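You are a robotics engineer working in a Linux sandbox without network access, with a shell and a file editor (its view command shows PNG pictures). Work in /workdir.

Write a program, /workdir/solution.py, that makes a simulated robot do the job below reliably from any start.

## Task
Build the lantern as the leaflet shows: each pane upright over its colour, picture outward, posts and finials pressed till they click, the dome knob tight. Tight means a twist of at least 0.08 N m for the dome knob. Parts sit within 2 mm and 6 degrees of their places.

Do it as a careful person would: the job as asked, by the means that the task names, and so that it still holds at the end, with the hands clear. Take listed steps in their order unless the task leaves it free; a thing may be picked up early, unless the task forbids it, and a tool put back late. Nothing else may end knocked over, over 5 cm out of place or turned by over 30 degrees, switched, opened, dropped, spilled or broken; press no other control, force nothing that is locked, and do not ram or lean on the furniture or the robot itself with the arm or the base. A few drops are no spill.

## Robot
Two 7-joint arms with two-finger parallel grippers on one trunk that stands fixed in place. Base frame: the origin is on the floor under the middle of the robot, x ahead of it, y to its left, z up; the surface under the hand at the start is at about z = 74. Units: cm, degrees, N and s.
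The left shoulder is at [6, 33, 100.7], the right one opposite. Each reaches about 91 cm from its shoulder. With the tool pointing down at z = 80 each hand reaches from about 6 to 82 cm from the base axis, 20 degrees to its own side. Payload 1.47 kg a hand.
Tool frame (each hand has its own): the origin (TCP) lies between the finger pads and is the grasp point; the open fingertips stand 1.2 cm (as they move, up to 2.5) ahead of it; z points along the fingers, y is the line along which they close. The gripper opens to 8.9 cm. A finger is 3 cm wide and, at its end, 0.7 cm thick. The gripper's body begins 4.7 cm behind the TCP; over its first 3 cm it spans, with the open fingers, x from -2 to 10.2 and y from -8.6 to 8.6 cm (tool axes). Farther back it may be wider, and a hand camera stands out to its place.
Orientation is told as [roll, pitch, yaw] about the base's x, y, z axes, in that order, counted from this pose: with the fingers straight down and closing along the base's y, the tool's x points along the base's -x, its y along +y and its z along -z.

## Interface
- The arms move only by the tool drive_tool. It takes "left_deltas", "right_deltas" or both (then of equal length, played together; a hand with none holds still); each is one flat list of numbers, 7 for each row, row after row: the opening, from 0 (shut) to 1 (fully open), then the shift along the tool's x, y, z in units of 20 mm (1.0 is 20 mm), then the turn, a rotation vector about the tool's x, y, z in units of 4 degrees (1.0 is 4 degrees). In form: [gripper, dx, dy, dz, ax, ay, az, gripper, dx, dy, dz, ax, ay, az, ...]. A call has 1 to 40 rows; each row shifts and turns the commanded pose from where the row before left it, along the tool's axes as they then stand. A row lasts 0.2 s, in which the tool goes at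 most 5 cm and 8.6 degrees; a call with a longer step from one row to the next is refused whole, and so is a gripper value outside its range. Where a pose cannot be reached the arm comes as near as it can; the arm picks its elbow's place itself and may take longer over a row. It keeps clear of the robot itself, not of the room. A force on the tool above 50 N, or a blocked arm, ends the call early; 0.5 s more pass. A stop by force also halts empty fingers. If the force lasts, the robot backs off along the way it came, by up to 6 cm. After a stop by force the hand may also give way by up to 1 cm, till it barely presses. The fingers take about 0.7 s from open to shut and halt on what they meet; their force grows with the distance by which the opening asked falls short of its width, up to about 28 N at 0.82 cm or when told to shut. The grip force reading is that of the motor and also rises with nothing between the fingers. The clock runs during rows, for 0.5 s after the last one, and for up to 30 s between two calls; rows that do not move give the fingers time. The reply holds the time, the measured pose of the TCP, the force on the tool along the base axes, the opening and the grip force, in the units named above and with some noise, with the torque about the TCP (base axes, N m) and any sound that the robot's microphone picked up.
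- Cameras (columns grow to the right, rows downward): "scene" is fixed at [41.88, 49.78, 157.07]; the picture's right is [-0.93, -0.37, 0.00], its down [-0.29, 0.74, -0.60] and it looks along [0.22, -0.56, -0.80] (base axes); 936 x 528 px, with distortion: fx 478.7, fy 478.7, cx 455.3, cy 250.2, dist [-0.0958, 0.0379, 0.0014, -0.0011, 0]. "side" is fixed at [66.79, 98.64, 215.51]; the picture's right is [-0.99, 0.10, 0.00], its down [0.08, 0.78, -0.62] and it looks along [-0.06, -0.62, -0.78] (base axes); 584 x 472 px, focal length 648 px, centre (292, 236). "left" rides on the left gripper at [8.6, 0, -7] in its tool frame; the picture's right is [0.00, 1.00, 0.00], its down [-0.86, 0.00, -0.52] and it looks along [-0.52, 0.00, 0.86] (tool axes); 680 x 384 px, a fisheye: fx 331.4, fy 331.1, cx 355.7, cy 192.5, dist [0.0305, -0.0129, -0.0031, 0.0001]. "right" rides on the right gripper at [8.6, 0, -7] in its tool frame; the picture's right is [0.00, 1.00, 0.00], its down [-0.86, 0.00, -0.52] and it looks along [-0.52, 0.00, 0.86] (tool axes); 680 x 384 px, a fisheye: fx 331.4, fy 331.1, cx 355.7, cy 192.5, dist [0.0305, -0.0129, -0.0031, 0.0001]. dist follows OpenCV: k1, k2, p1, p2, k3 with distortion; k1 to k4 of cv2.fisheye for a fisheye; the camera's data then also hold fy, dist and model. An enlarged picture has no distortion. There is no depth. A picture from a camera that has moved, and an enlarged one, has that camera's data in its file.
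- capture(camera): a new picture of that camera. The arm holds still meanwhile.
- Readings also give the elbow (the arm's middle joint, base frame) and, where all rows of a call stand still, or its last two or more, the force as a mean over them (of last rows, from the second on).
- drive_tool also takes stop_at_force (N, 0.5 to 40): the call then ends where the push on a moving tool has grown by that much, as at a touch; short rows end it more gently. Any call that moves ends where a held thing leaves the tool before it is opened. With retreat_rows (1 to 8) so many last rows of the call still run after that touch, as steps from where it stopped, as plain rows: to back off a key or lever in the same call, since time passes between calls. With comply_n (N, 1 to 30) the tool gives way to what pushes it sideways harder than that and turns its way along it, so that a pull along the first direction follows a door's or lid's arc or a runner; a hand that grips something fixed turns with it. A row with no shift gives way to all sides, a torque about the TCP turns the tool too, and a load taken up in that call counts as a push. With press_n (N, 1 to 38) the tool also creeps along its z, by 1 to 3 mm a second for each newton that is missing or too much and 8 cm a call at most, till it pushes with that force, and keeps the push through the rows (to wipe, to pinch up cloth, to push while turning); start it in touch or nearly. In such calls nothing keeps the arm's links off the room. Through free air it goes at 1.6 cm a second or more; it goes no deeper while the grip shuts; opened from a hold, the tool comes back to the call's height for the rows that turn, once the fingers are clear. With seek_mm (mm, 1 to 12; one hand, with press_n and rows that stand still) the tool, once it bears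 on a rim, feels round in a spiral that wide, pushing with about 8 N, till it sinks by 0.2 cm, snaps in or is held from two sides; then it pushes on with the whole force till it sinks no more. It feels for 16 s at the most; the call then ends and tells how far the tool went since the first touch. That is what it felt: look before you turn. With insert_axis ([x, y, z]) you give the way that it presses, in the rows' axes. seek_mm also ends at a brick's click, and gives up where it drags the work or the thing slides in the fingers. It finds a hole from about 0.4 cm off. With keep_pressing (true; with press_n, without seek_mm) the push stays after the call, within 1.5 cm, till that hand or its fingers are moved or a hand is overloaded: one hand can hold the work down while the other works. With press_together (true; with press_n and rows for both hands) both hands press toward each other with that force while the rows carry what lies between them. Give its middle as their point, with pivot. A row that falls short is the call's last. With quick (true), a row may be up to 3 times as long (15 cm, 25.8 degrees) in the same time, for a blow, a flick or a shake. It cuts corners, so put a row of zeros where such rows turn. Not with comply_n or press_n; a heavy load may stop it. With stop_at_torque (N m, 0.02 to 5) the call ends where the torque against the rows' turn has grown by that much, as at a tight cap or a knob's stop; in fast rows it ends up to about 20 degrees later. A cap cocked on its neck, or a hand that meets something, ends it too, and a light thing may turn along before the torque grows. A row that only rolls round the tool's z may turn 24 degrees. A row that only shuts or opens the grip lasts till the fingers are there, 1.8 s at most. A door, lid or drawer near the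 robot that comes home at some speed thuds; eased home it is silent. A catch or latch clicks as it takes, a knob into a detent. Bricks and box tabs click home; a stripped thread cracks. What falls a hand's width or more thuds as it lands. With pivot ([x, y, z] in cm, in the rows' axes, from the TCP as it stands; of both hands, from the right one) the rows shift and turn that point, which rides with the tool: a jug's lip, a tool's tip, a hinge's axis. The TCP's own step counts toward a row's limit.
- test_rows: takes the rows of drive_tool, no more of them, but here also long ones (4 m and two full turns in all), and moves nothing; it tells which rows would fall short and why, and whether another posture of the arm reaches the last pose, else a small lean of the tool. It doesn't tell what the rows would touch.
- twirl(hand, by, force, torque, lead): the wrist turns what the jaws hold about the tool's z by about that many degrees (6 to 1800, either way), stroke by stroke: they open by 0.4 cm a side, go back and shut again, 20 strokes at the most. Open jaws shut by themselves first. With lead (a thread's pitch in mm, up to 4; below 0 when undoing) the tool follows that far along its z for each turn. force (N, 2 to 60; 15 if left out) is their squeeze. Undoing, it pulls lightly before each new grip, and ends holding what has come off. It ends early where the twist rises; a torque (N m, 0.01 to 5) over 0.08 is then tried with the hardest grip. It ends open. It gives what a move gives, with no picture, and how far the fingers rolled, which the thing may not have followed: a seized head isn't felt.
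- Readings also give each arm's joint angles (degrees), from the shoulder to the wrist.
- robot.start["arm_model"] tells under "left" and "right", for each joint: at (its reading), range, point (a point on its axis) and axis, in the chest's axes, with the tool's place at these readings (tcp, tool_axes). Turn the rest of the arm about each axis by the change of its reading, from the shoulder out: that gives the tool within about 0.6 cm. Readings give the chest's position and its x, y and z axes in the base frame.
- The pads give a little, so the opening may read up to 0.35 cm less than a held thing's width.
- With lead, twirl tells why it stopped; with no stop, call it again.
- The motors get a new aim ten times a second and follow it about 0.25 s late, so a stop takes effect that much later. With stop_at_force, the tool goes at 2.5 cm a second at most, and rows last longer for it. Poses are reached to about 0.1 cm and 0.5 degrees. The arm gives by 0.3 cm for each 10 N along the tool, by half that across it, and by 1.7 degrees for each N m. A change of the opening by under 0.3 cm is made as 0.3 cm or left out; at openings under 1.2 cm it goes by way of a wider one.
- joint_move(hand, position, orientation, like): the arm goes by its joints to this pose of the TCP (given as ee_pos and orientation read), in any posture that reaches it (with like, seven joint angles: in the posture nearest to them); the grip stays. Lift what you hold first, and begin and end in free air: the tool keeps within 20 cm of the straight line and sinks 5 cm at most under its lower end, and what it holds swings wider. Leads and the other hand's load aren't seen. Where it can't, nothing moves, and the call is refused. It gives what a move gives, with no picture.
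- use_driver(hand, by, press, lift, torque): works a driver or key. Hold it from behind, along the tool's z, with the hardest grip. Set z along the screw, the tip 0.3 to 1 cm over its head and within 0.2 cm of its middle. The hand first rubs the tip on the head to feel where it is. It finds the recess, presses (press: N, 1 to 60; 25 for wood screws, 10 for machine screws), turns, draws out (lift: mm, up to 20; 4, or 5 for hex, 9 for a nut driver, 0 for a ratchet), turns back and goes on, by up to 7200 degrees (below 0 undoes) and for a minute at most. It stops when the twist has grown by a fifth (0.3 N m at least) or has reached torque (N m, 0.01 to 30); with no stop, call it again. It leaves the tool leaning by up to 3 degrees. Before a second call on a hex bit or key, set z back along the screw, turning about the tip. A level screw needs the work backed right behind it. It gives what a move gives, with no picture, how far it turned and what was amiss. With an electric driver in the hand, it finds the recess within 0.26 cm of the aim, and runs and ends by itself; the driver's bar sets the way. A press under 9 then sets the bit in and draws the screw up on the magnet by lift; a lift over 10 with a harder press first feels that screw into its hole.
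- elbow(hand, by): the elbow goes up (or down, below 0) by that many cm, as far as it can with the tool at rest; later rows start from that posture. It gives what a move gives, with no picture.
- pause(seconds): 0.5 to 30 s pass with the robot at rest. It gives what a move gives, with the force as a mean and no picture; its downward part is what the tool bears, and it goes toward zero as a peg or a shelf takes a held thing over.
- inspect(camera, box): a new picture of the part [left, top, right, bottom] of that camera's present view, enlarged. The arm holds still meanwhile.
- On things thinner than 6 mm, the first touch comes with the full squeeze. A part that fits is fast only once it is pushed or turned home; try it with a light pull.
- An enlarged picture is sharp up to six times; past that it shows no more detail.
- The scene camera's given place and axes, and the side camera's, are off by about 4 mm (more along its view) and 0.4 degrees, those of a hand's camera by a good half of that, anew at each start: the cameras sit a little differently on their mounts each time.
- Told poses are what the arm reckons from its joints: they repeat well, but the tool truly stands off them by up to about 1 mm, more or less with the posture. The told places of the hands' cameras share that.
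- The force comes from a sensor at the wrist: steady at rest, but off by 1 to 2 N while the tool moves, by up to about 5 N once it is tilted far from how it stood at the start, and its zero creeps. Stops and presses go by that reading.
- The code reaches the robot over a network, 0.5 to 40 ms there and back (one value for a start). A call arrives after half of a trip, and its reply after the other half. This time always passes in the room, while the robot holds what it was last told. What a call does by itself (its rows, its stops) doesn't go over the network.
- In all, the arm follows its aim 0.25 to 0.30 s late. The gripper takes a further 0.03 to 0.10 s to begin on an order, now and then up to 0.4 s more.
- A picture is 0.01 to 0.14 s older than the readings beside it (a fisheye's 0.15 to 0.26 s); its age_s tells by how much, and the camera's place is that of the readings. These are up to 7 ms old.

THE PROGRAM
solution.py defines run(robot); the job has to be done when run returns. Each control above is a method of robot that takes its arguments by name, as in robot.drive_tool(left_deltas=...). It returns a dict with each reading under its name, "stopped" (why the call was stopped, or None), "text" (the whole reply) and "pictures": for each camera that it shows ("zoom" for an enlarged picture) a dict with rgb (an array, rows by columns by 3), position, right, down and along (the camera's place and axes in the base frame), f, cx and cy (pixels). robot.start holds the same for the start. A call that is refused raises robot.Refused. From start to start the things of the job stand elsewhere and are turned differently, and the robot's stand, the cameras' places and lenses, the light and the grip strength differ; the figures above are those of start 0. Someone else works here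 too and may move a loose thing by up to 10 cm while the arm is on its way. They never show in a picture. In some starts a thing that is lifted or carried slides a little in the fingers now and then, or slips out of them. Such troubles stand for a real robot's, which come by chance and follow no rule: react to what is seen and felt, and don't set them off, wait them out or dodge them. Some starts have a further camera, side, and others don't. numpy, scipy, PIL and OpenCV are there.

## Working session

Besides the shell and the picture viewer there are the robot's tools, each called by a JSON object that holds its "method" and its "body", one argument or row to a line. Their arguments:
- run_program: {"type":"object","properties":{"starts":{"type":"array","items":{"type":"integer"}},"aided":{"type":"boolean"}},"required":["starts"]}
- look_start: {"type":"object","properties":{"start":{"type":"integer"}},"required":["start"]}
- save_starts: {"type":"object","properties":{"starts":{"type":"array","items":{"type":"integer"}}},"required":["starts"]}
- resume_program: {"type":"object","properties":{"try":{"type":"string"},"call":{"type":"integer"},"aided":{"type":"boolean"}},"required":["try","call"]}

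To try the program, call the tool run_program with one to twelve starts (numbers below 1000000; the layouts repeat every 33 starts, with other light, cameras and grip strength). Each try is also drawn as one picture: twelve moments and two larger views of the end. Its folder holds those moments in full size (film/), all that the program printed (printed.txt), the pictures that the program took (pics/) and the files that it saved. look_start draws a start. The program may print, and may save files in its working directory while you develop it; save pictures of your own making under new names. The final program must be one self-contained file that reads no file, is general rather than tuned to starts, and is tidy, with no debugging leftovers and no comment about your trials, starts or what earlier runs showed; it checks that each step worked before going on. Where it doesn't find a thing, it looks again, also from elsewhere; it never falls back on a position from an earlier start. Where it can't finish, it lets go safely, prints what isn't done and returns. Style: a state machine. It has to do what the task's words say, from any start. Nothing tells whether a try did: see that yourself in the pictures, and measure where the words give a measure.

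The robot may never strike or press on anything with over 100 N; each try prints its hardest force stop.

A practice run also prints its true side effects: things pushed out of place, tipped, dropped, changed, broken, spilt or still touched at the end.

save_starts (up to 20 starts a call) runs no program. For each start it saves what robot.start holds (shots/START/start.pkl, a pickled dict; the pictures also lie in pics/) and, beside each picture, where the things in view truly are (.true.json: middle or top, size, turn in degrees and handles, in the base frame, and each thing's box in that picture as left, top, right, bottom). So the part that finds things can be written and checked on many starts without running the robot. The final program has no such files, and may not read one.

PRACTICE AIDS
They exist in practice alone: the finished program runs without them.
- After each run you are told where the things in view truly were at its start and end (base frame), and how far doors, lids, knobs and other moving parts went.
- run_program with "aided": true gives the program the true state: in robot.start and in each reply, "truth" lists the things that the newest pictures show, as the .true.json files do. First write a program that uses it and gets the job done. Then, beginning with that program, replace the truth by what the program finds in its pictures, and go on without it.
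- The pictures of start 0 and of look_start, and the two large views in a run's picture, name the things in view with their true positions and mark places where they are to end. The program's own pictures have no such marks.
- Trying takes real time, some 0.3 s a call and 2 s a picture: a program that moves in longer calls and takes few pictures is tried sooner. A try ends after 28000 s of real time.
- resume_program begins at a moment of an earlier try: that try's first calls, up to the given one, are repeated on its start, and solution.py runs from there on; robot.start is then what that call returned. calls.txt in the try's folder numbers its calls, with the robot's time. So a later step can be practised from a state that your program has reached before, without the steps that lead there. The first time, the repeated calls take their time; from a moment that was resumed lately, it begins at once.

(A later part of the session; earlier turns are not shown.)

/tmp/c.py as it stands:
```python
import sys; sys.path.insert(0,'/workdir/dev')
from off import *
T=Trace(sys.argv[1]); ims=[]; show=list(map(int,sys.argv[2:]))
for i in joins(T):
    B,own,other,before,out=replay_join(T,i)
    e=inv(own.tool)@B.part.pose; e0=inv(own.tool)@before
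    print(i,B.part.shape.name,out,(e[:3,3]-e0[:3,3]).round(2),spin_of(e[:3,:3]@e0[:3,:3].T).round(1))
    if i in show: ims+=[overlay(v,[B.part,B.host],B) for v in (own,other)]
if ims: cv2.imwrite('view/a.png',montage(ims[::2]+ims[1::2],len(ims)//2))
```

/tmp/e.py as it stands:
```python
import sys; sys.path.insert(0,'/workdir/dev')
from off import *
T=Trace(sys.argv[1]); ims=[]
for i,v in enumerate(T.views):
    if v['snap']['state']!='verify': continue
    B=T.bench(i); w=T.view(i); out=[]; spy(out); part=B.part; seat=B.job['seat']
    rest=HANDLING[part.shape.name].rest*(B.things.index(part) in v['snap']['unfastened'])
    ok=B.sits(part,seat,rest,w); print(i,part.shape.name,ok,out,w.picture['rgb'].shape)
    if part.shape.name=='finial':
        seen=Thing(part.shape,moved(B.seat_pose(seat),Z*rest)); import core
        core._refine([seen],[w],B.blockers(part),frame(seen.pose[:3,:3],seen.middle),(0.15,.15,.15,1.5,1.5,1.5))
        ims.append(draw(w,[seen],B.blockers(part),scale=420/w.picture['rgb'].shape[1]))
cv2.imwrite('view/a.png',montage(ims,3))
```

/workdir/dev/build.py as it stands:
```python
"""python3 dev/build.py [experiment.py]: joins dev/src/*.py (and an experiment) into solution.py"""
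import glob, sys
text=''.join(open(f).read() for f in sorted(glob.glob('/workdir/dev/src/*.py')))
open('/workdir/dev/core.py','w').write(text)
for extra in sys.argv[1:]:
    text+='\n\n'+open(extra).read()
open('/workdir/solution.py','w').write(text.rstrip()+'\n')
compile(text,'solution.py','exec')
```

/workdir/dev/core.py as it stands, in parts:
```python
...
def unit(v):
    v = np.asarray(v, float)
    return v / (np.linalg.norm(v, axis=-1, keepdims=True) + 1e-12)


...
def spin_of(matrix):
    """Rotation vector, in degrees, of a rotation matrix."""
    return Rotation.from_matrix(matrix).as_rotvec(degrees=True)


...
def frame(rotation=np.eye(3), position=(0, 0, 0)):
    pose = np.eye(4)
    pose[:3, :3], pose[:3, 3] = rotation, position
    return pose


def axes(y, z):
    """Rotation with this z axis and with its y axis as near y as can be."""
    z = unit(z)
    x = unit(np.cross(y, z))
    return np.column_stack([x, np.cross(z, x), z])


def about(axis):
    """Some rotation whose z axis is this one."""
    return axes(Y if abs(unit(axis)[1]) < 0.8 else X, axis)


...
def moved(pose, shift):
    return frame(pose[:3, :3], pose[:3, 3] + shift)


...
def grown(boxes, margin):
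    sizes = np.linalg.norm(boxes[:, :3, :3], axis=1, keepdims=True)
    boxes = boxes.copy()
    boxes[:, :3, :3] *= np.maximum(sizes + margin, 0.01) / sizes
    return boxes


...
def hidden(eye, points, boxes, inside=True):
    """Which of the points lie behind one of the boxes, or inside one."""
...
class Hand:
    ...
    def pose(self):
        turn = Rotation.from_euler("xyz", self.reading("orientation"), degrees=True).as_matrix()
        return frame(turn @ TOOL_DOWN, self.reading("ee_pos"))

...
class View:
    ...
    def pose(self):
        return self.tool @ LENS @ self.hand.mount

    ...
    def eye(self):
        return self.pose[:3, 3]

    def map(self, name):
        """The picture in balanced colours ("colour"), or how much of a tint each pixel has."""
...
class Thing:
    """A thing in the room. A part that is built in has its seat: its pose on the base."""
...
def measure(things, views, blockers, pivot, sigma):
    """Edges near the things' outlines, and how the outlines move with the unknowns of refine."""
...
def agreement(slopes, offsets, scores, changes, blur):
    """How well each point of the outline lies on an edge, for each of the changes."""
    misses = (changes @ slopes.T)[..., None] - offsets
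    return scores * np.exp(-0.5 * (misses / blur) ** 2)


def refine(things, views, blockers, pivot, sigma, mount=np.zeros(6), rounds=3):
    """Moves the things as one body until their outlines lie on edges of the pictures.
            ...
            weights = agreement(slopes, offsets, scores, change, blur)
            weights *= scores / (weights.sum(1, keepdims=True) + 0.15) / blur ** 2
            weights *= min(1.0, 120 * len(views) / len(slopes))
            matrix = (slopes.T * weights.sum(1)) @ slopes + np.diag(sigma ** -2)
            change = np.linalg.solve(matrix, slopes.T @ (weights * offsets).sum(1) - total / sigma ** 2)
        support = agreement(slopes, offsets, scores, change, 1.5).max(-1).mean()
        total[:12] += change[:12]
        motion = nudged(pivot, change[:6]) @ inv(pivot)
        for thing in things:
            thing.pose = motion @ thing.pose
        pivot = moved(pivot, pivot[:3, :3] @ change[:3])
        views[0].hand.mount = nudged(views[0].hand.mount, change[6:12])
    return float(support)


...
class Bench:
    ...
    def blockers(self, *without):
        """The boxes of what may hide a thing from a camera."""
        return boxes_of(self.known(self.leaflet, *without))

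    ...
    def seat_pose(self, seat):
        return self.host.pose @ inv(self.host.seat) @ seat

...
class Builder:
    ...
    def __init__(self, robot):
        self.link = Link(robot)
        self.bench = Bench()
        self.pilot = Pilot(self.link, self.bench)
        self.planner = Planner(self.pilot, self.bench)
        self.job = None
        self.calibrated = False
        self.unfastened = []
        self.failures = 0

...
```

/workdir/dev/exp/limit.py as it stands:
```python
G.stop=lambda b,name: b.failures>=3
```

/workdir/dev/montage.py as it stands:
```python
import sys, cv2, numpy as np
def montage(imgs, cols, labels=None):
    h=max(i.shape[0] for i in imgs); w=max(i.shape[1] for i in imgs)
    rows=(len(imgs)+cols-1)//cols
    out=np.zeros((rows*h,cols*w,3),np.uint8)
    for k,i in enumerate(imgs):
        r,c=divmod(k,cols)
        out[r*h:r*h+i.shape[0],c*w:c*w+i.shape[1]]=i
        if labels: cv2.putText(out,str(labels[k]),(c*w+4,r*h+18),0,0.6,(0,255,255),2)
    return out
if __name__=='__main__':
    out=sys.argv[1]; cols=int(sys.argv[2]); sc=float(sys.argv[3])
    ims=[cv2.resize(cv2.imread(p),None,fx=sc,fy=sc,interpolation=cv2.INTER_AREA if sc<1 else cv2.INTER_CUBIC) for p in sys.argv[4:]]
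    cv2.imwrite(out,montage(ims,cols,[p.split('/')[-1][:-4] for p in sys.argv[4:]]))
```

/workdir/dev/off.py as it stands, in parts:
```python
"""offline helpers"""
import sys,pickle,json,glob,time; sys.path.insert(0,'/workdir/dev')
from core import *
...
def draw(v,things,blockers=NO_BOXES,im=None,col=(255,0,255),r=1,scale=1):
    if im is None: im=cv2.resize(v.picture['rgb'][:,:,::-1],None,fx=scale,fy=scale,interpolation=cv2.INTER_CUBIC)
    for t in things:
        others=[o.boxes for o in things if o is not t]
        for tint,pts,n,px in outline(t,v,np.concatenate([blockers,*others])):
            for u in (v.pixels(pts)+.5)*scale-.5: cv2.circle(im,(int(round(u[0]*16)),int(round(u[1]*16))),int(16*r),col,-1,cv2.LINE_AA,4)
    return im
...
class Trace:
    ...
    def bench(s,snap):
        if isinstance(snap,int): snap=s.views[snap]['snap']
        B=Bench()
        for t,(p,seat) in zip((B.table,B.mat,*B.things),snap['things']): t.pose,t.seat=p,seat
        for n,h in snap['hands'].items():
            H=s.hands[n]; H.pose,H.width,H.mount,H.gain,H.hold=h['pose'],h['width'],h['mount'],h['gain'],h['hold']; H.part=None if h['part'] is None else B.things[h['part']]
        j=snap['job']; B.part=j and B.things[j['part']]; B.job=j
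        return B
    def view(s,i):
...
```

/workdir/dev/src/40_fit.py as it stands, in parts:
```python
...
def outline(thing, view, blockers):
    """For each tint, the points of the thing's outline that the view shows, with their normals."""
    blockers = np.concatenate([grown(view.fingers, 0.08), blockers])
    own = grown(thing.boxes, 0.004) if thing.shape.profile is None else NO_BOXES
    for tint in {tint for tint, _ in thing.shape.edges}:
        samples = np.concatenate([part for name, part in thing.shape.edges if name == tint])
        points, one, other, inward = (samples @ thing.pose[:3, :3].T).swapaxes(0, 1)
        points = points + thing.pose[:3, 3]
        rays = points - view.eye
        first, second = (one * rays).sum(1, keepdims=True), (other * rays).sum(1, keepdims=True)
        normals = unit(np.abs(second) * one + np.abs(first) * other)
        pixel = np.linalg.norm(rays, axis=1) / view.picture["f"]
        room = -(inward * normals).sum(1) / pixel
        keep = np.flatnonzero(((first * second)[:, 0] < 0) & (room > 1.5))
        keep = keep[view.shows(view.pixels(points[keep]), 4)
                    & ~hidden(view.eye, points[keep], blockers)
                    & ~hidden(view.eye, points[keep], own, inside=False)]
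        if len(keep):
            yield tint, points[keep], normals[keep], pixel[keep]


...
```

View /workdir/view/a.png

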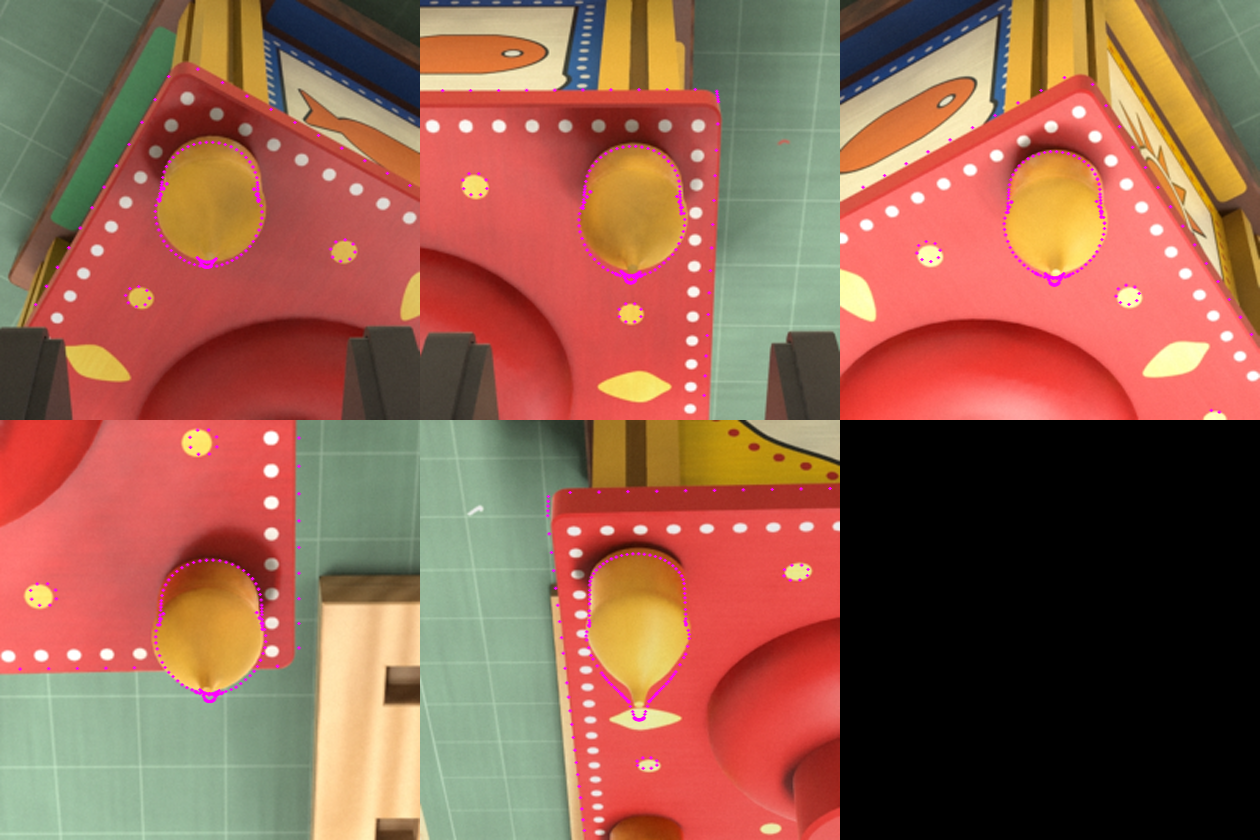

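```bash
cd /workdir; cat > /tmp/i.py <<'E'
import sys; sys.path.insert(0,'/workdir/dev')
from off import *
import core
T=Trace(sys.argv[1]); ims=[]
for i in map(int,sys.argv[2:]):
    B=T.bench(i); w=T.view(i); part=B.part; seat=B.job['seat']
    print(T.views[i]['snap']['unfastened'],B.things.index(part))
    for rounds in (1,2,3):
        seen=Thing(part.shape,moved(B.seat_pose(seat),Z*0.2)); p=seen.pose
        s=refine([seen],[w],B.blockers(part),frame(seen.pose[:3,:3],seen.middle),(0.15,.15,.15,1.5,1.5,1.5),rounds=rounds)
        print(i,rounds,round(s,2),seen.pose[:3,3]-p[:3,3],spin_of(seen.pose[:3,:3]@p[:3,:3].T))
    seen=Thing(part.shape,p)
    sl,of,sc=measure([seen],[w],B.blockers(part),frame(p[:3,:3],seen.middle),np.r_[0.15,.15,.15,1.5,1.5,1.5,np.zeros(6),.6])
    print(len(sl),agreement(sl,of,sc,np.zeros(13),1.5).max(-1).mean(),agreement(sl,of,sc,np.zeros(13),3).max(-1).mean())
    im=draw(w,[seen],B.blockers(part),scale=2)
    ims+=[im,cv2.cvtColor(cv2.resize((w.map('gold')*255).astype(np.uint8),im.shape[1::-1]),cv2.COLOR_GRAY2BGR)]
cv2.imwrite('view/a.png',montage(ims,4))
E
python3 /tmp/i.py runs/022_start200 71 81 82 84
```

```text
[16] 16
71 1 0.69 [ 0.106  0.003 -0.004] [-0.857  0.526 -0.145]
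71 2 0.67 [ 0.105  0.002 -0.027] [-0.464 -0.156  0.084]
71 3 0.68 [ 0.102 -0.001 -0.033] [-0.627 -0.047  0.061]
122 0.38433380160047875 0.6300624381784519
[17] 17
81 1 0.63 [ 0.011 -0.027 -0.179] [-0.025  2.806  0.128]
81 2 0.58 [-0.055 -0.023 -0.306] [-0.155  6.294  0.045]
81 3 0.48 [ 0.118 -0.014 -0.309] [0.374 6.001 0.199]
134 0.29522900257392404 0.5248058781000525
[17] 17
82 1 0.66 [-0.017 -0.024 -0.135] [1.475 2.957 0.172]
82 2 0.6 [-0.038 -0.009 -0.239] [2.851 5.799 0.227]
82 3 0.54 [-0.027 -0.009 -0.334] [4.028 8.078 0.175]
132 0.38797326778348545 0.5775211049371909
[17] 17
84 1 0.66 [-0.009  0.046 -0.272] [ 2.41   0.332 -0.044]
84 2 0.57 [-0.005 -0.039 -0.412] [ 3.318  0.714 -0.042]
84 3 0.53 [-0.004 -0.    -0.603] [5.12  0.955 0.022]
124 0.20184145058743624 0.4088571981793065
```

View /workdir/view/a.png

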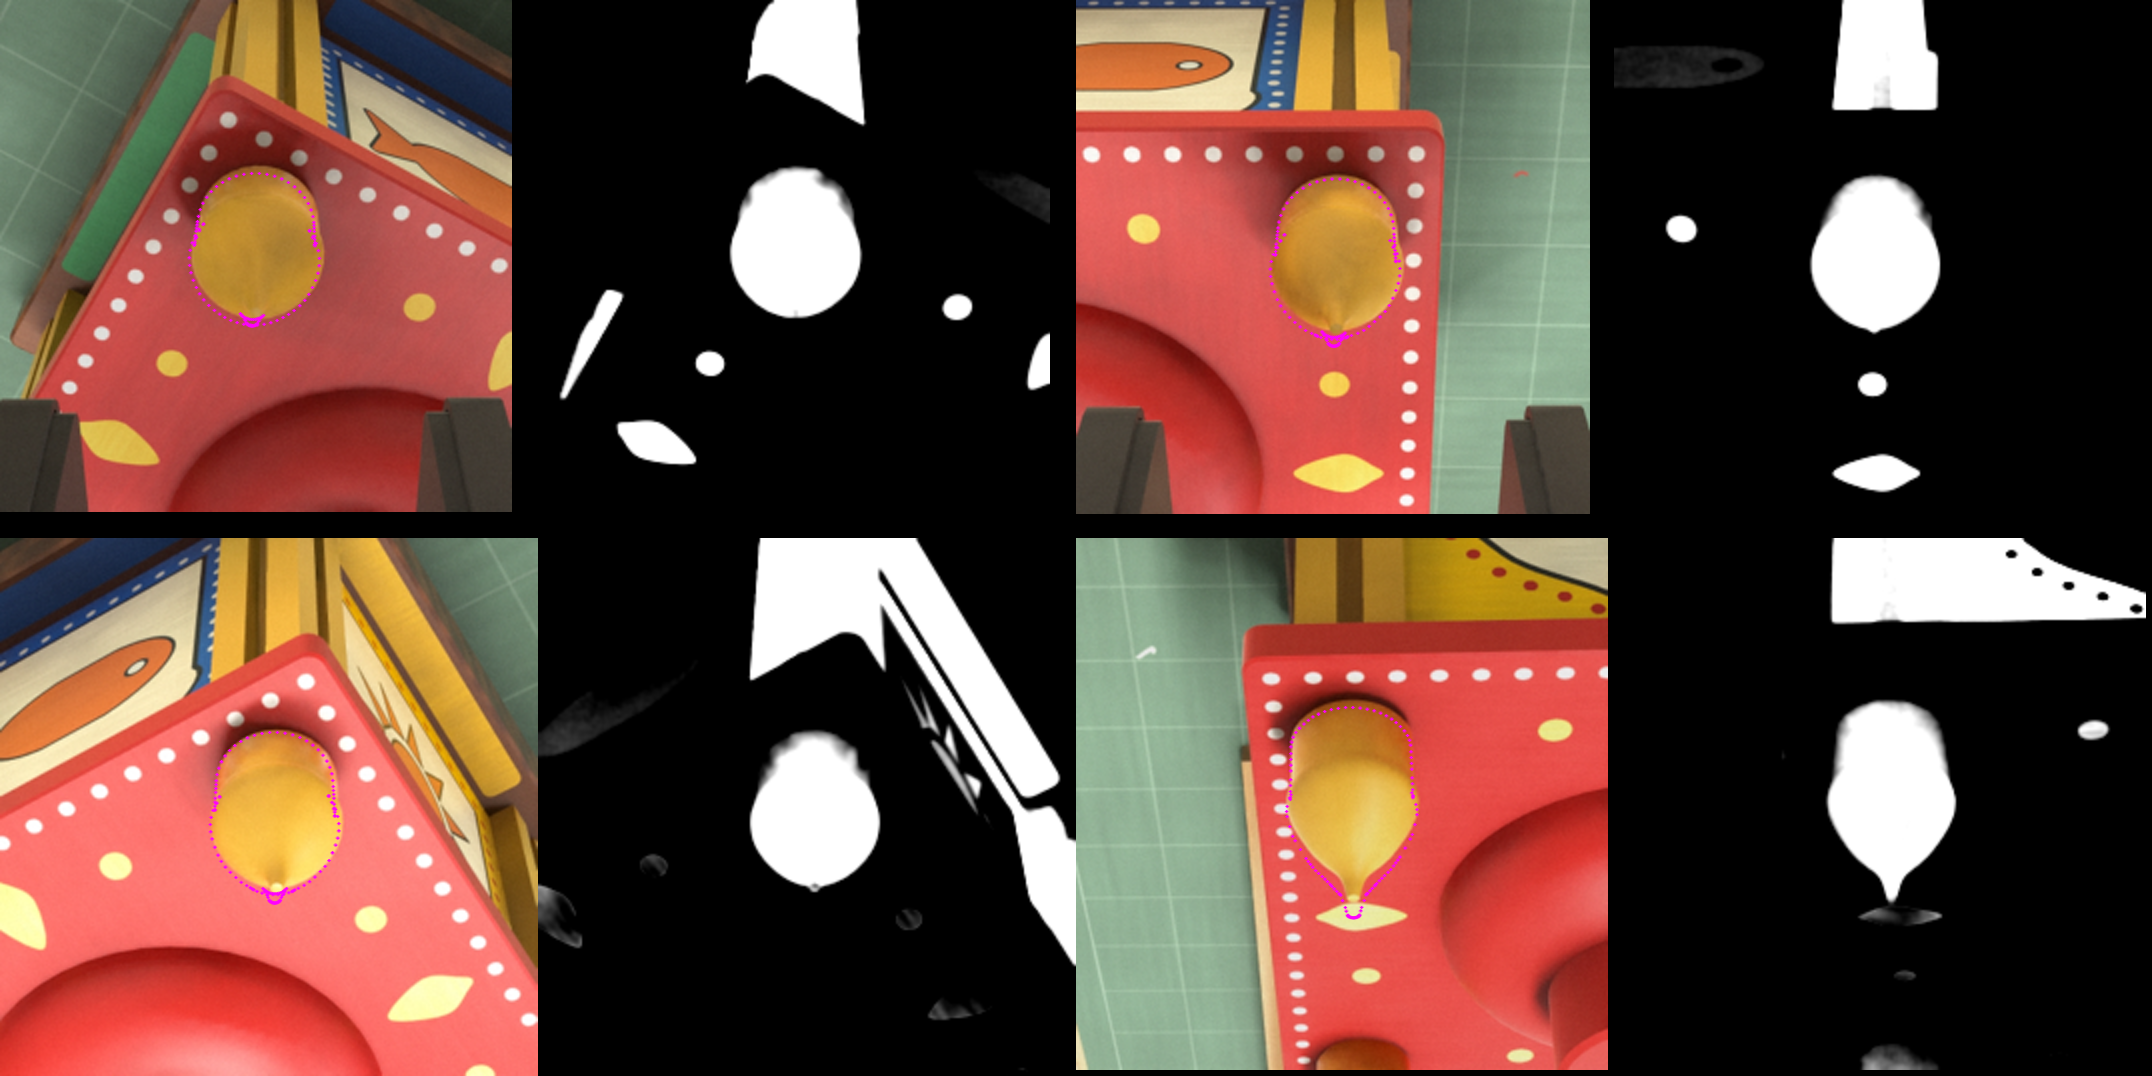

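```bash
cd /workdir; python3 - <<'E'
p='dev/src/40_fit.py'; s=open(p).read()
s=s.replace('''                    & ~hidden(view.eye, points[keep], blockers)
''','''                    & ~hidden(view.eye, points[keep], fingers)
                    & ~hidden(view.eye, points[keep] - 0.5 * unit(rays[keep]), blockers)
''')
s=s.replace('''    blockers = np.concatenate([grown(view.fingers, 0.08), blockers])
''','''    fingers = grown(view.fingers, 0.08)
''')
open(p,'w').write(s)
E
python3 dev/build.py;  python3 /tmp/i.py runs/022_start200 71 81 82 83 84;python3 /tmp/e.py runs/022_start200; python3 /tmp/c.py runs/022_start200
```

```text
[16] 16
71 1 0.69 [ 0.106  0.003 -0.004] [-0.857  0.526 -0.145]
71 2 0.67 [ 0.105  0.002 -0.027] [-0.464 -0.156  0.084]
71 3 0.68 [ 0.102 -0.001 -0.033] [-0.627 -0.047  0.061]
122 0.38433380160047875 0.6300624381784519
[17] 17
81 1 0.63 [ 0.011 -0.027 -0.179] [-0.025  2.806  0.128]
81 2 0.58 [-0.055 -0.023 -0.306] [-0.155  6.294  0.045]
81 3 0.4 [-0.048 -0.074 -0.455] [0.115 6.227 0.102]
134 0.29522900257392404 0.5248058781000525
[17] 17
82 1 0.66 [-0.017 -0.024 -0.135] [1.475 2.957 0.172]
82 2 0.6 [-0.038 -0.009 -0.239] [2.851 5.799 0.227]
82 3 0.51 [-0.068  0.018 -0.361] [4.279 8.39  0.173]
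132 0.38797326778348545 0.5775211049371909
[17] 17
83 1 0.69 [-0.046  0.011 -0.098] [-2.509  0.263  0.049]
83 2 0.67 [-0.044 -0.056 -0.22 ] [-5.885  0.333 -0.149]
83 3 0.52 [-0.04  -0.089 -0.366] [-7.247  0.376 -0.212]
132 0.46048526841871895 0.6616235124256448
[17] 17
84 1 0.66 [-0.009  0.046 -0.272] [ 2.41   0.332 -0.044]
84 2 0.55 [-0.008  0.053 -0.43 ] [ 4.47   0.759 -0.03 ]
84 3 0.47 [-0.009  0.051 -0.603] [5.447 1.167 0.114]
124 0.20184145058743624 0.4088571981793065
19 tea light True [('base', 1, 0.7), ('tea light', 1, 0.77)] (395, 395, 3)
26 post True [('base', 1, 0.76), ('post', 1, 0.84)] (519, 519, 3)
31 post True [('base', 1, 0.8), ('post', 1, 0.82)] (517, 517, 3)
36 post True [('base', 1, 0.89), ('post', 1, 0.92)] (524, 524, 3)
41 post True [('base', 1, 0.83), ('post', 1, 0.9)] (521, 521, 3)
46 green pane True [('base', 1, 0.86), ('green pane', 1, 0.63)] (680, 680, 3)
50 blue pane True [('base', 1, 0.8), ('blue pane', 1, 0.75)] (680, 680, 3)
54 red pane True [('base', 1, 0.84), ('red pane', 1, 0.67)] (680, 680, 3)
58 yellow pane True [('base', 1, 0.81), ('yellow pane', 1, 0.62)] (680, 680, 3)
62 roof True [('base', 1, 0.87), ('roof', 1, 0.84)] (680, 680, 3)
71 finial True [('roof', 1, 0.84), ('finial', 1, 0.67)] (256, 256, 3)
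81 finial False [('roof', 1, 0.38), ('finial', 1, 0.05)] (257, 257, 3)
82 finial False [('roof', 1, 0.4), ('finial', 1, 0.03)] (269, 269, 3)
83 finial False [('roof', 1, 0.55), ('finial', 1, 0.16)] (250, 250, 3)
84 finial False [('roof', 1, 0.65), ('finial', 1, 0.24)] (266, 266, 3)
17 tea light [('base', 1, 0.84), ('base', 1, 0.9), ('tea light', 2, 0.39), ('tea light', 2, 0.4)] [ 0.05  0.04 -0.06] [ 0.   0.9 -0. ]
24 post [('base', 1, 0.83), ('base', 1, 0.84), ('post', 2, 0.81), ('post', 2, 0.81)] [-0.01 -0.03  0.02] [-0.1 -0.5 -0.4]
29 post [('base', 1, 0.88), ('base', 1, 0.89), ('post', 2, 0.81), ('post', 2, 0.81)] [ 0.09  0.01 -0.01] [-0.3 -0.4 -0.1]
34 post [('base', 1, 0.91), ('base', 1, 0.89), ('post', 2, 0.79), ('post', 2, 0.79)] [ 0.09 -0.05 -0.07] [ 0.   0.  -0.2]
39 post [('base', 1, 0.86), ('base', 1, 0.87), ('post', 2, 0.81), ('post', 2, 0.81)] [ 0.11  0.01 -0.12] [-0.1 -0.2 -0.1]
44 green pane [('base', 1, 0.85), ('base', 1, 0.87), ('green pane', 2, 0.45), ('green pane', 2, 0.45)] [ 0.15  0.01 -0.14] [-0.4  0.1  0.3]
48 blue pane [('base', 1, 0.75), ('base', 1, 0.87), ('blue pane', 2, 0.41), ('blue pane', 2, 0.41)] [ 0.05 -0.08 -0.25] [-0.  -0.8  0.6]
52 red pane [('base', 1, 0.86), ('base', 1, 0.86), ('red pane', 2, 0.55), ('red pane', 2, 0.55)] [ 0.38  0.02 -0.24] [-0.4  0.8 -0. ]
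56 yellow pane [('base', 1, 0.79), ('base', 1, 0.82), ('yellow pane', 2, 0.54), ('yellow pane', 2, 0.54)] [ 0.19  0.07 -0.22] [-0.2 -0.  -0.7]
60 roof [('base', 1, 0.81), ('base', 1, 0.82), ('roof', 2, 0.63), ('roof', 2, 0.63)] [ 0.13 -0.05 -0.2 ] [ 0.2  0.5 -0.1]
69 finial [('roof', 1, 0.84), ('roof', 1, 0.71), ('finial', 2, 0.79), ('finial', 2, 0.8)] [-0.11 -0.01  0.09] [-0.4 -2.4 -0. ]
79 finial [('roof', 1, 0.84), ('roof', 1, 0.27), ('finial', 1, 0.79), ('finial', 1, 0.79)] [ 0.    0.02 -0.01] [-0.5 -0.6  0. ]
103 finial [('roof', 1, 0.86), ('roof', 1, 0.69), ('finial', 2, 0.67), ('finial', 2, 0.67)] [-0.07 -0.09  0.05] [0.5 0.1 0. ]
```

View /workdir/view/a.png

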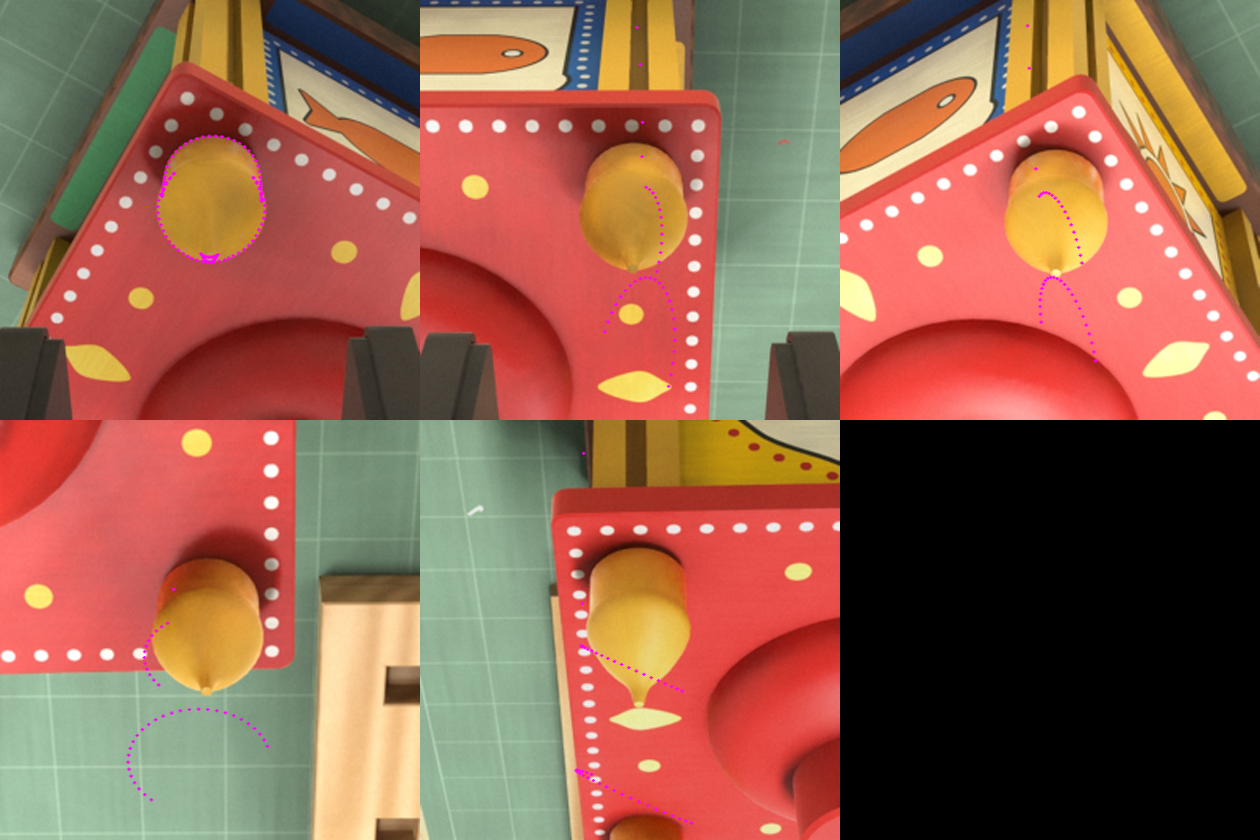

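```bash
cd /workdir; python3 - <<'E'
import sys; sys.path.insert(0,'/workdir/dev')
from off import *
T=Trace('runs/022_start200')
for i in (24,44,60,69,71,79,81,103):
    B=T.bench(i); print(i,[float(f'{np.abs(t.pose[:3,:3]@t.pose[:3,:3].T-np.eye(3)).max():.1e}') for t in (B.base,B.roof)])
E
python3 - <<'E'
p='/workdir/dev/src/40_fit.py'; s=open(p).read()
s=s.replace('''        for thing in things:
            thing.pose = motion @ thing.pose
''','''        for thing in things:
            thing.pose = rigid(motion @ thing.pose)
''')
open(p,'w').write(s)
p='/workdir/dev/src/00_head.py'; s=open(p).read()
s=s.replace('''def about(axis):
    """Some rotation whose z axis is this one."""
    return axes(Y if abs(unit(axis)[1]) < 0.8 else X, axis)
''','''def rigid(pose):
    """The pose without the rounding errors that would otherwise build up in it."""
    return frame(axes(pose[:3, 1], pose[:3, 2]), pose[:3, 3])
''')
open(p,'w').write(s)
p='/workdir/dev/off.py'; s=open(p).read()
s=s.replace("t.pose,t.seat=p,seat","t.pose,t.seat=None if p is None else rigid(p),seat")
open(p,'w').write(s)
E
grep -n "about(" dev/src/*.py dev/*.py dev/exp/*.py | grep -v core.py; python3 dev/build.py; python3 /tmp/e.py runs/022_start200 | tail -6; python3 /tmp/c.py runs/022_start200 | tail -4
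```

```text
24 [3.1e-15, 1.1e-16]
44 [1.8e-08, 1.1e-16]
60 [4.3e-05, 5.6e-16]
69 [0.0003, 0.0003]
71 [0.0021, 0.0021]
79 [0.015, 0.015]
81 [0.11, 0.11]
103 [2.2e-16, 1.1e-16]
62 roof True [('base', 1, 0.87), ('roof', 1, 0.83)] (680, 680, 3)
71 finial True [('roof', 1, 0.85), ('finial', 1, 0.69)] (256, 256, 3)
81 finial True [('roof', 1, 0.83), ('finial', 1, 0.72)] (257, 257, 3)
82 finial True [('roof', 1, 0.84), ('finial', 1, 0.71)] (269, 269, 3)
83 finial True [('roof', 1, 0.89), ('finial', 1, 0.71)] (250, 250, 3)
84 finial True [('roof', 1, 0.86), ('finial', 1, 0.78)] (266, 266, 3)
60 roof [('base', 1, 0.81), ('base', 1, 0.82), ('roof', 2, 0.68), ('roof', 2, 0.68)] [ 0.11 -0.06 -0.16] [ 0.   0.3 -0. ]
69 finial [('roof', 1, 0.84), ('roof', 1, 0.7), ('finial', 2, 0.79), ('finial', 2, 0.8)] [-0.11 -0.01  0.09] [-0.4 -2.4 -0. ]
79 finial [('roof', 1, 0.84), ('roof', 1, 0.7), ('finial', 2, 0.79), ('finial', 2, 0.79)] [ 0.    0.02 -0.01] [-0.5 -0.6  0. ]
103 finial [('roof', 1, 0.86), ('roof', 1, 0.69), ('finial', 2, 0.67), ('finial', 2, 0.67)] [-0.07 -0.09  0.05] [0.5 0.1 0. ]
```

View /workdir/view/a.png

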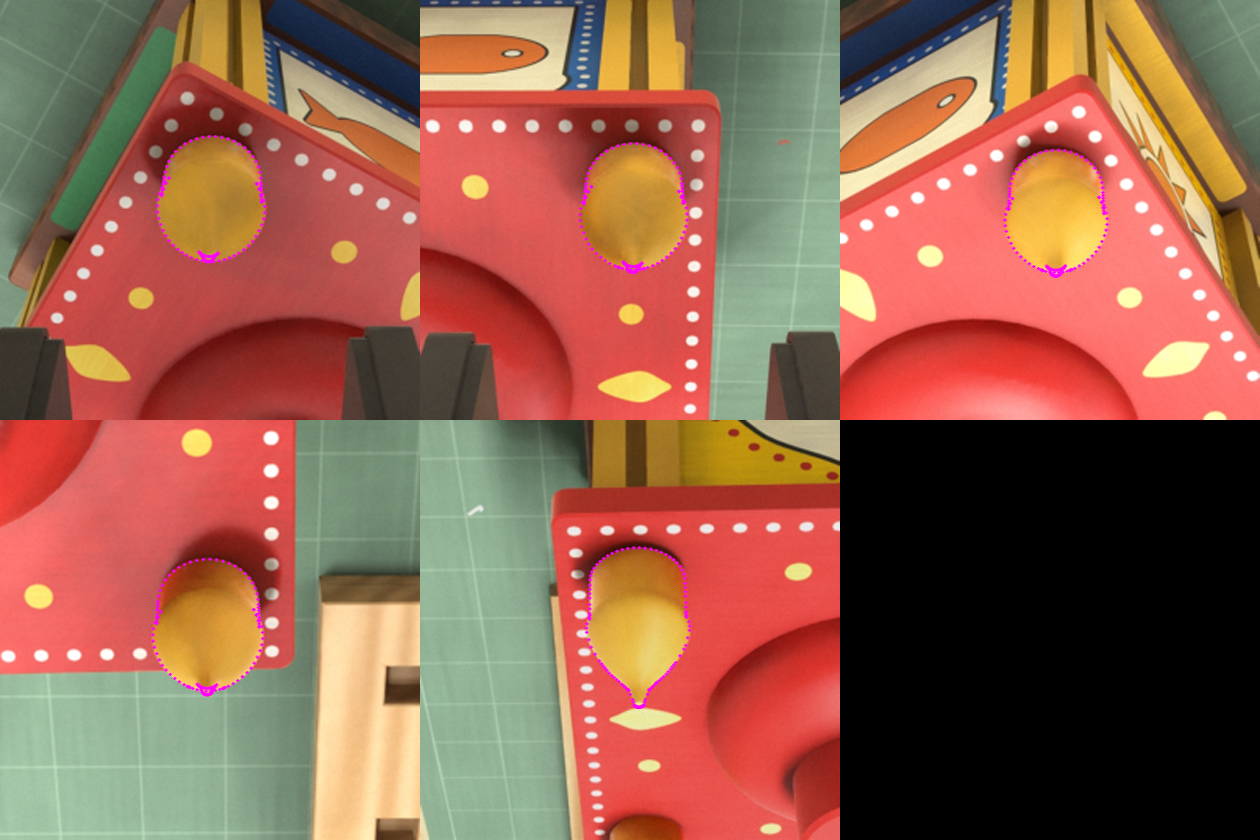

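```bash
cd /workdir; sed -i 's/points\[keep\] - 0.5 \* unit/points[keep] - 0.2 * unit/' dev/src/40_fit.py; python3 dev/build.py dev/exp/trace.py dev/exp/limit.py
```

```text
(no output)
```

{"method": "run_program", "body": {
  "starts": [300,305,307],
  "aided": true
}}

```text
start 300: the program ran to its end; ended at 297 s after 127 calls; force stops 0; side effects: ln light is still touched; picture: runs/023_start300/film.png
truly, at the start (base frame, cm): battery tea light middle [67.6, 3.1, 76.6], turned -74.0 degrees; blue pane middle [58.8, 17.3, 80.3], turned -90.0 degrees; green pane middle [42.8, 17.3, 80.3], turned -90.0 degrees; yellow pane middle [58.8, 27.7, 80.3], turned -90.0 degrees; red pane middle [42.8, 27.7, 80.3], turned -90.0 degrees; lantern roof middle [52.0, -25.2, 77.6], turned -90.0 degrees; grooved post middle [64.0, -12.7, 80.8], turned -90.0 degrees; grooved post middle [64.0, -17.9, 80.8], turned -90.0 degrees; grooved post middle [64.0, -23.1, 80.8], turned -90.0 degrees; grooved post middle [64.0, -28.3, 80.8], turned -90.0 degrees; corner finial middle [33.9, -14.3, 74.9], turned 117.0 degrees; corner finial middle [36.4, 7.4, 75.7], turned 102.0 degrees; corner finial middle [43.6, -3.2, 75.7], turned -21.0 degrees; corner finial middle [41.5, -6.9, 75.7], turned 2.0 degrees; dome knob middle [49.2, -13.3, 76.2], turned -44.0 degrees; post rack middle [64.0, -20.5, 75.5], turned -90.0 degrees
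truly, at the end (base frame, cm): battery tea light middle [53.8, 1.0, 81.2], turned 47.0 degrees; blue pane middle [58.8, 17.3, 80.3], turned -90.0 degrees; green pane middle [42.8, 17.3, 80.3], turned -90.0 degrees; yellow pane middle [58.8, 27.7, 80.3], turned -90.0 degrees; red pane middle [42.8, 27.7, 80.3], turned -90.0 degrees; lantern roof middle [52.0, -25.2, 77.6], turned -90.0 degrees; grooved post middle [64.0, -12.7, 80.8], turned -90.0 degrees; grooved post middle [64.0, -17.9, 80.8], turned -90.0 degrees; grooved post middle [64.0, -23.1, 80.8], turned -90.0 degrees; grooved post middle [64.0, -28.3, 80.8], turned -90.0 degrees; corner finial middle [33.9, -14.3, 74.9], turned 117.0 degrees; corner finial middle [36.4, 7.4, 75.7], turned 102.0 degrees; corner finial middle [43.6, -3.2, 75.7], turned -21.0 degrees; corner finial middle [41.5, -6.9, 75.7], turned 2.0 degrees; dome knob middle [49.2, -13.3, 76.2], turned -44.0 degrees; lantern base middle [54.0, 1.0, 75.8], turned -90.0 degrees
choose: there is no way to handle the tea light
join: the tea light is not to be made out in the fingers
join: the tea light is not to be made out in the fingers
[127 calls, 35 views, 327s real, t=297]

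start 305: the program ran to its end; ended at 273 s after 119 calls; force stops 0; side effects: ln light is still touched; picture: runs/023_start305/film.png
truly, at the start (base frame, cm): battery tea light middle [37.7, 3.0, 76.6], turned 6.0 degrees; blue pane middle [53.8, 12.3, 80.3], turned -90.0 degrees; green pane middle [37.8, 12.3, 80.3], turned -90.0 degrees; yellow pane middle [53.8, 22.7, 80.3], turned -90.0 degrees; red pane middle [37.8, 22.7, 80.3], turned -90.0 degrees; lantern roof middle [42.2, -34.8, 77.6], turned -102.0 degrees; grooved post middle [59.0, -17.7, 80.8], turned -90.0 degrees; grooved post middle [59.0, -22.9, 80.8], turned -90.0 degrees; grooved post middle [59.0, -28.1, 80.8], turned -90.0 degrees; grooved post middle [59.0, -33.3, 80.8], turned -90.0 degrees; corner finial middle [28.0, -22.3, 74.9], turned -172.0 degrees; corner finial middle [32.3, -15.1, 75.7], turned 58.0 degrees; corner finial middle [32.4, -6.4, 75.7], turned 9.0 degrees; corner finial middle [52.9, -15.3, 75.7], turned 55.0 degrees; dome knob middle [42.2, -19.1, 76.2], turned -113.0 degrees; post rack middle [59.0, -25.5, 75.5], turned -90.0 degrees
truly, at the end (base frame, cm): battery tea light middle [48.9, -4.0, 80.5], turned 35.0 degrees; blue pane middle [53.8, 12.3, 80.3], turned -90.0 degrees; green pane middle [37.8, 12.3, 80.3], turned -90.0 degrees; yellow pane middle [53.8, 22.7, 80.3], turned -90.0 degrees; red pane middle [37.8, 22.7, 80.3], turned -90.0 degrees; lantern roof middle [42.2, -34.8, 77.6], turned -102.0 degrees; grooved post middle [59.0, -17.7, 80.8], turned -90.0 degrees; grooved post middle [59.0, -22.9, 80.8], turned -90.0 degrees; grooved post middle [59.0, -28.1, 80.8], turned -90.0 degrees; grooved post middle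 [59.0, -33.3, 80.8], turned -90.0 degrees; corner finial middle [28.0, -22.3, 74.9], turned -172.0 degrees; corner finial middle [32.3, -15.1, 75.7], turned 58.0 degrees; corner finial middle [32.4, -6.4, 75.7], turned 9.0 degrees; corner finial middle [52.9, -15.3, 75.7], turned 55.0 degrees; dome knob middle [42.2, -19.1, 76.2], turned -113.0 degrees; lantern base middle [49.0, -4.0, 75.8], turned -90.0 degrees
survey: the green pane is not to be seen
survey: the green pane is not to be seen
join: the tea light is not to be made out in the fingers
[119 calls, 31 views, 275s real, t=272]

start 307: the program ran to its end; ended at 857 s after 485 calls; force stops 0; side effects: none; picture: runs/023_start307/film.png
truly, at the start (base frame, cm): battery tea light middle [62.1, 4.4, 76.6], turned -72.0 degrees; blue pane middle [53.8, 17.3, 80.3], turned -90.0 degrees; green pane middle [37.8, 17.3, 80.3], turned -90.0 degrees; yellow pane middle [53.8, 27.7, 80.3], turned -90.0 degrees; red pane middle [37.8, 27.7, 80.3], turned -90.0 degrees; lantern roof middle [44.9, -23.2, 77.6], turned 61.0 degrees; grooved post middle [59.0, -12.7, 80.8], turned -90.0 degrees; grooved post middle [59.0, -17.9, 80.8], turned -90.0 degrees; grooved post middle [59.0, -23.1, 80.8], turned -90.0 degrees; grooved post middle [59.0, -28.3, 80.8], turned -90.0 degrees; corner finial middle [32.5, 10.0, 75.7], turned -34.0 degrees; corner finial middle [41.3, -8.4, 75.7], turned 44.0 degrees; corner finial middle [53.0, -10.8, 75.7], turned 39.0 degrees; corner finial middle [30.4, -11.4, 75.7], turned -60.0 degrees; dome knob middle [47.2, -10.6, 76.2], turned 134.0 degrees; front pane rack middle [38.0, 22.5, 75.9], turned -90.0 degrees
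truly, at the end (base frame, cm): battery tea light middle [49.0, 1.0, 77.6], turned -163.0 degrees; blue pane middle [53.8, 17.3, 80.3], turned -90.0 degrees; green pane middle [32.1, 17.2, 75.7], turned -90.0 degrees; yellow pane middle [53.8, 27.7, 80.3], turned -90.0 degrees; red pane middle [37.8, 27.7, 80.3], turned -90.0 degrees; lantern roof middle [44.9, -23.2, 77.6], turned 61.0 degrees; grooved post middle [53.7, 5.8, 81.3], turned 0.0 degrees; grooved post middle [53.7, -3.6, 81.3], turned 0.0 degrees; grooved post middle [44.3, 5.7, 81.3], turned 0.0 degrees; grooved post middle [44.3, -3.7, 81.3], turned -180.0 degrees; corner finial middle [32.5, 10.0, 75.7], turned -34.0 degrees; corner finial middle [33.2, -4.1, 75.7], turned -89.0 degrees; corner finial middle [37.1, -14.1, 75.7], turned 88.0 degrees; corner finial middle [30.4, -11.4, 75.7], turned -60.0 degrees; dome knob middle [47.2, -10.6, 76.2], turned 134.0 degrees; back pane rack middle [54.0, 22.5, 75.9], turned -90.0 degrees
survey: the green pane is not to be seen
survey: the green pane is not to be seen
choose: the green pane is not to be seen
join: the green pane slipped out of the fingers
choose: the green pane is not to be seen
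[485 calls, 71 views, 829s real, t=857]
```

```bash
ls /workdir/runs | tail -4
```

```text
022_start200
023_start300
023_start305
023_start307
```

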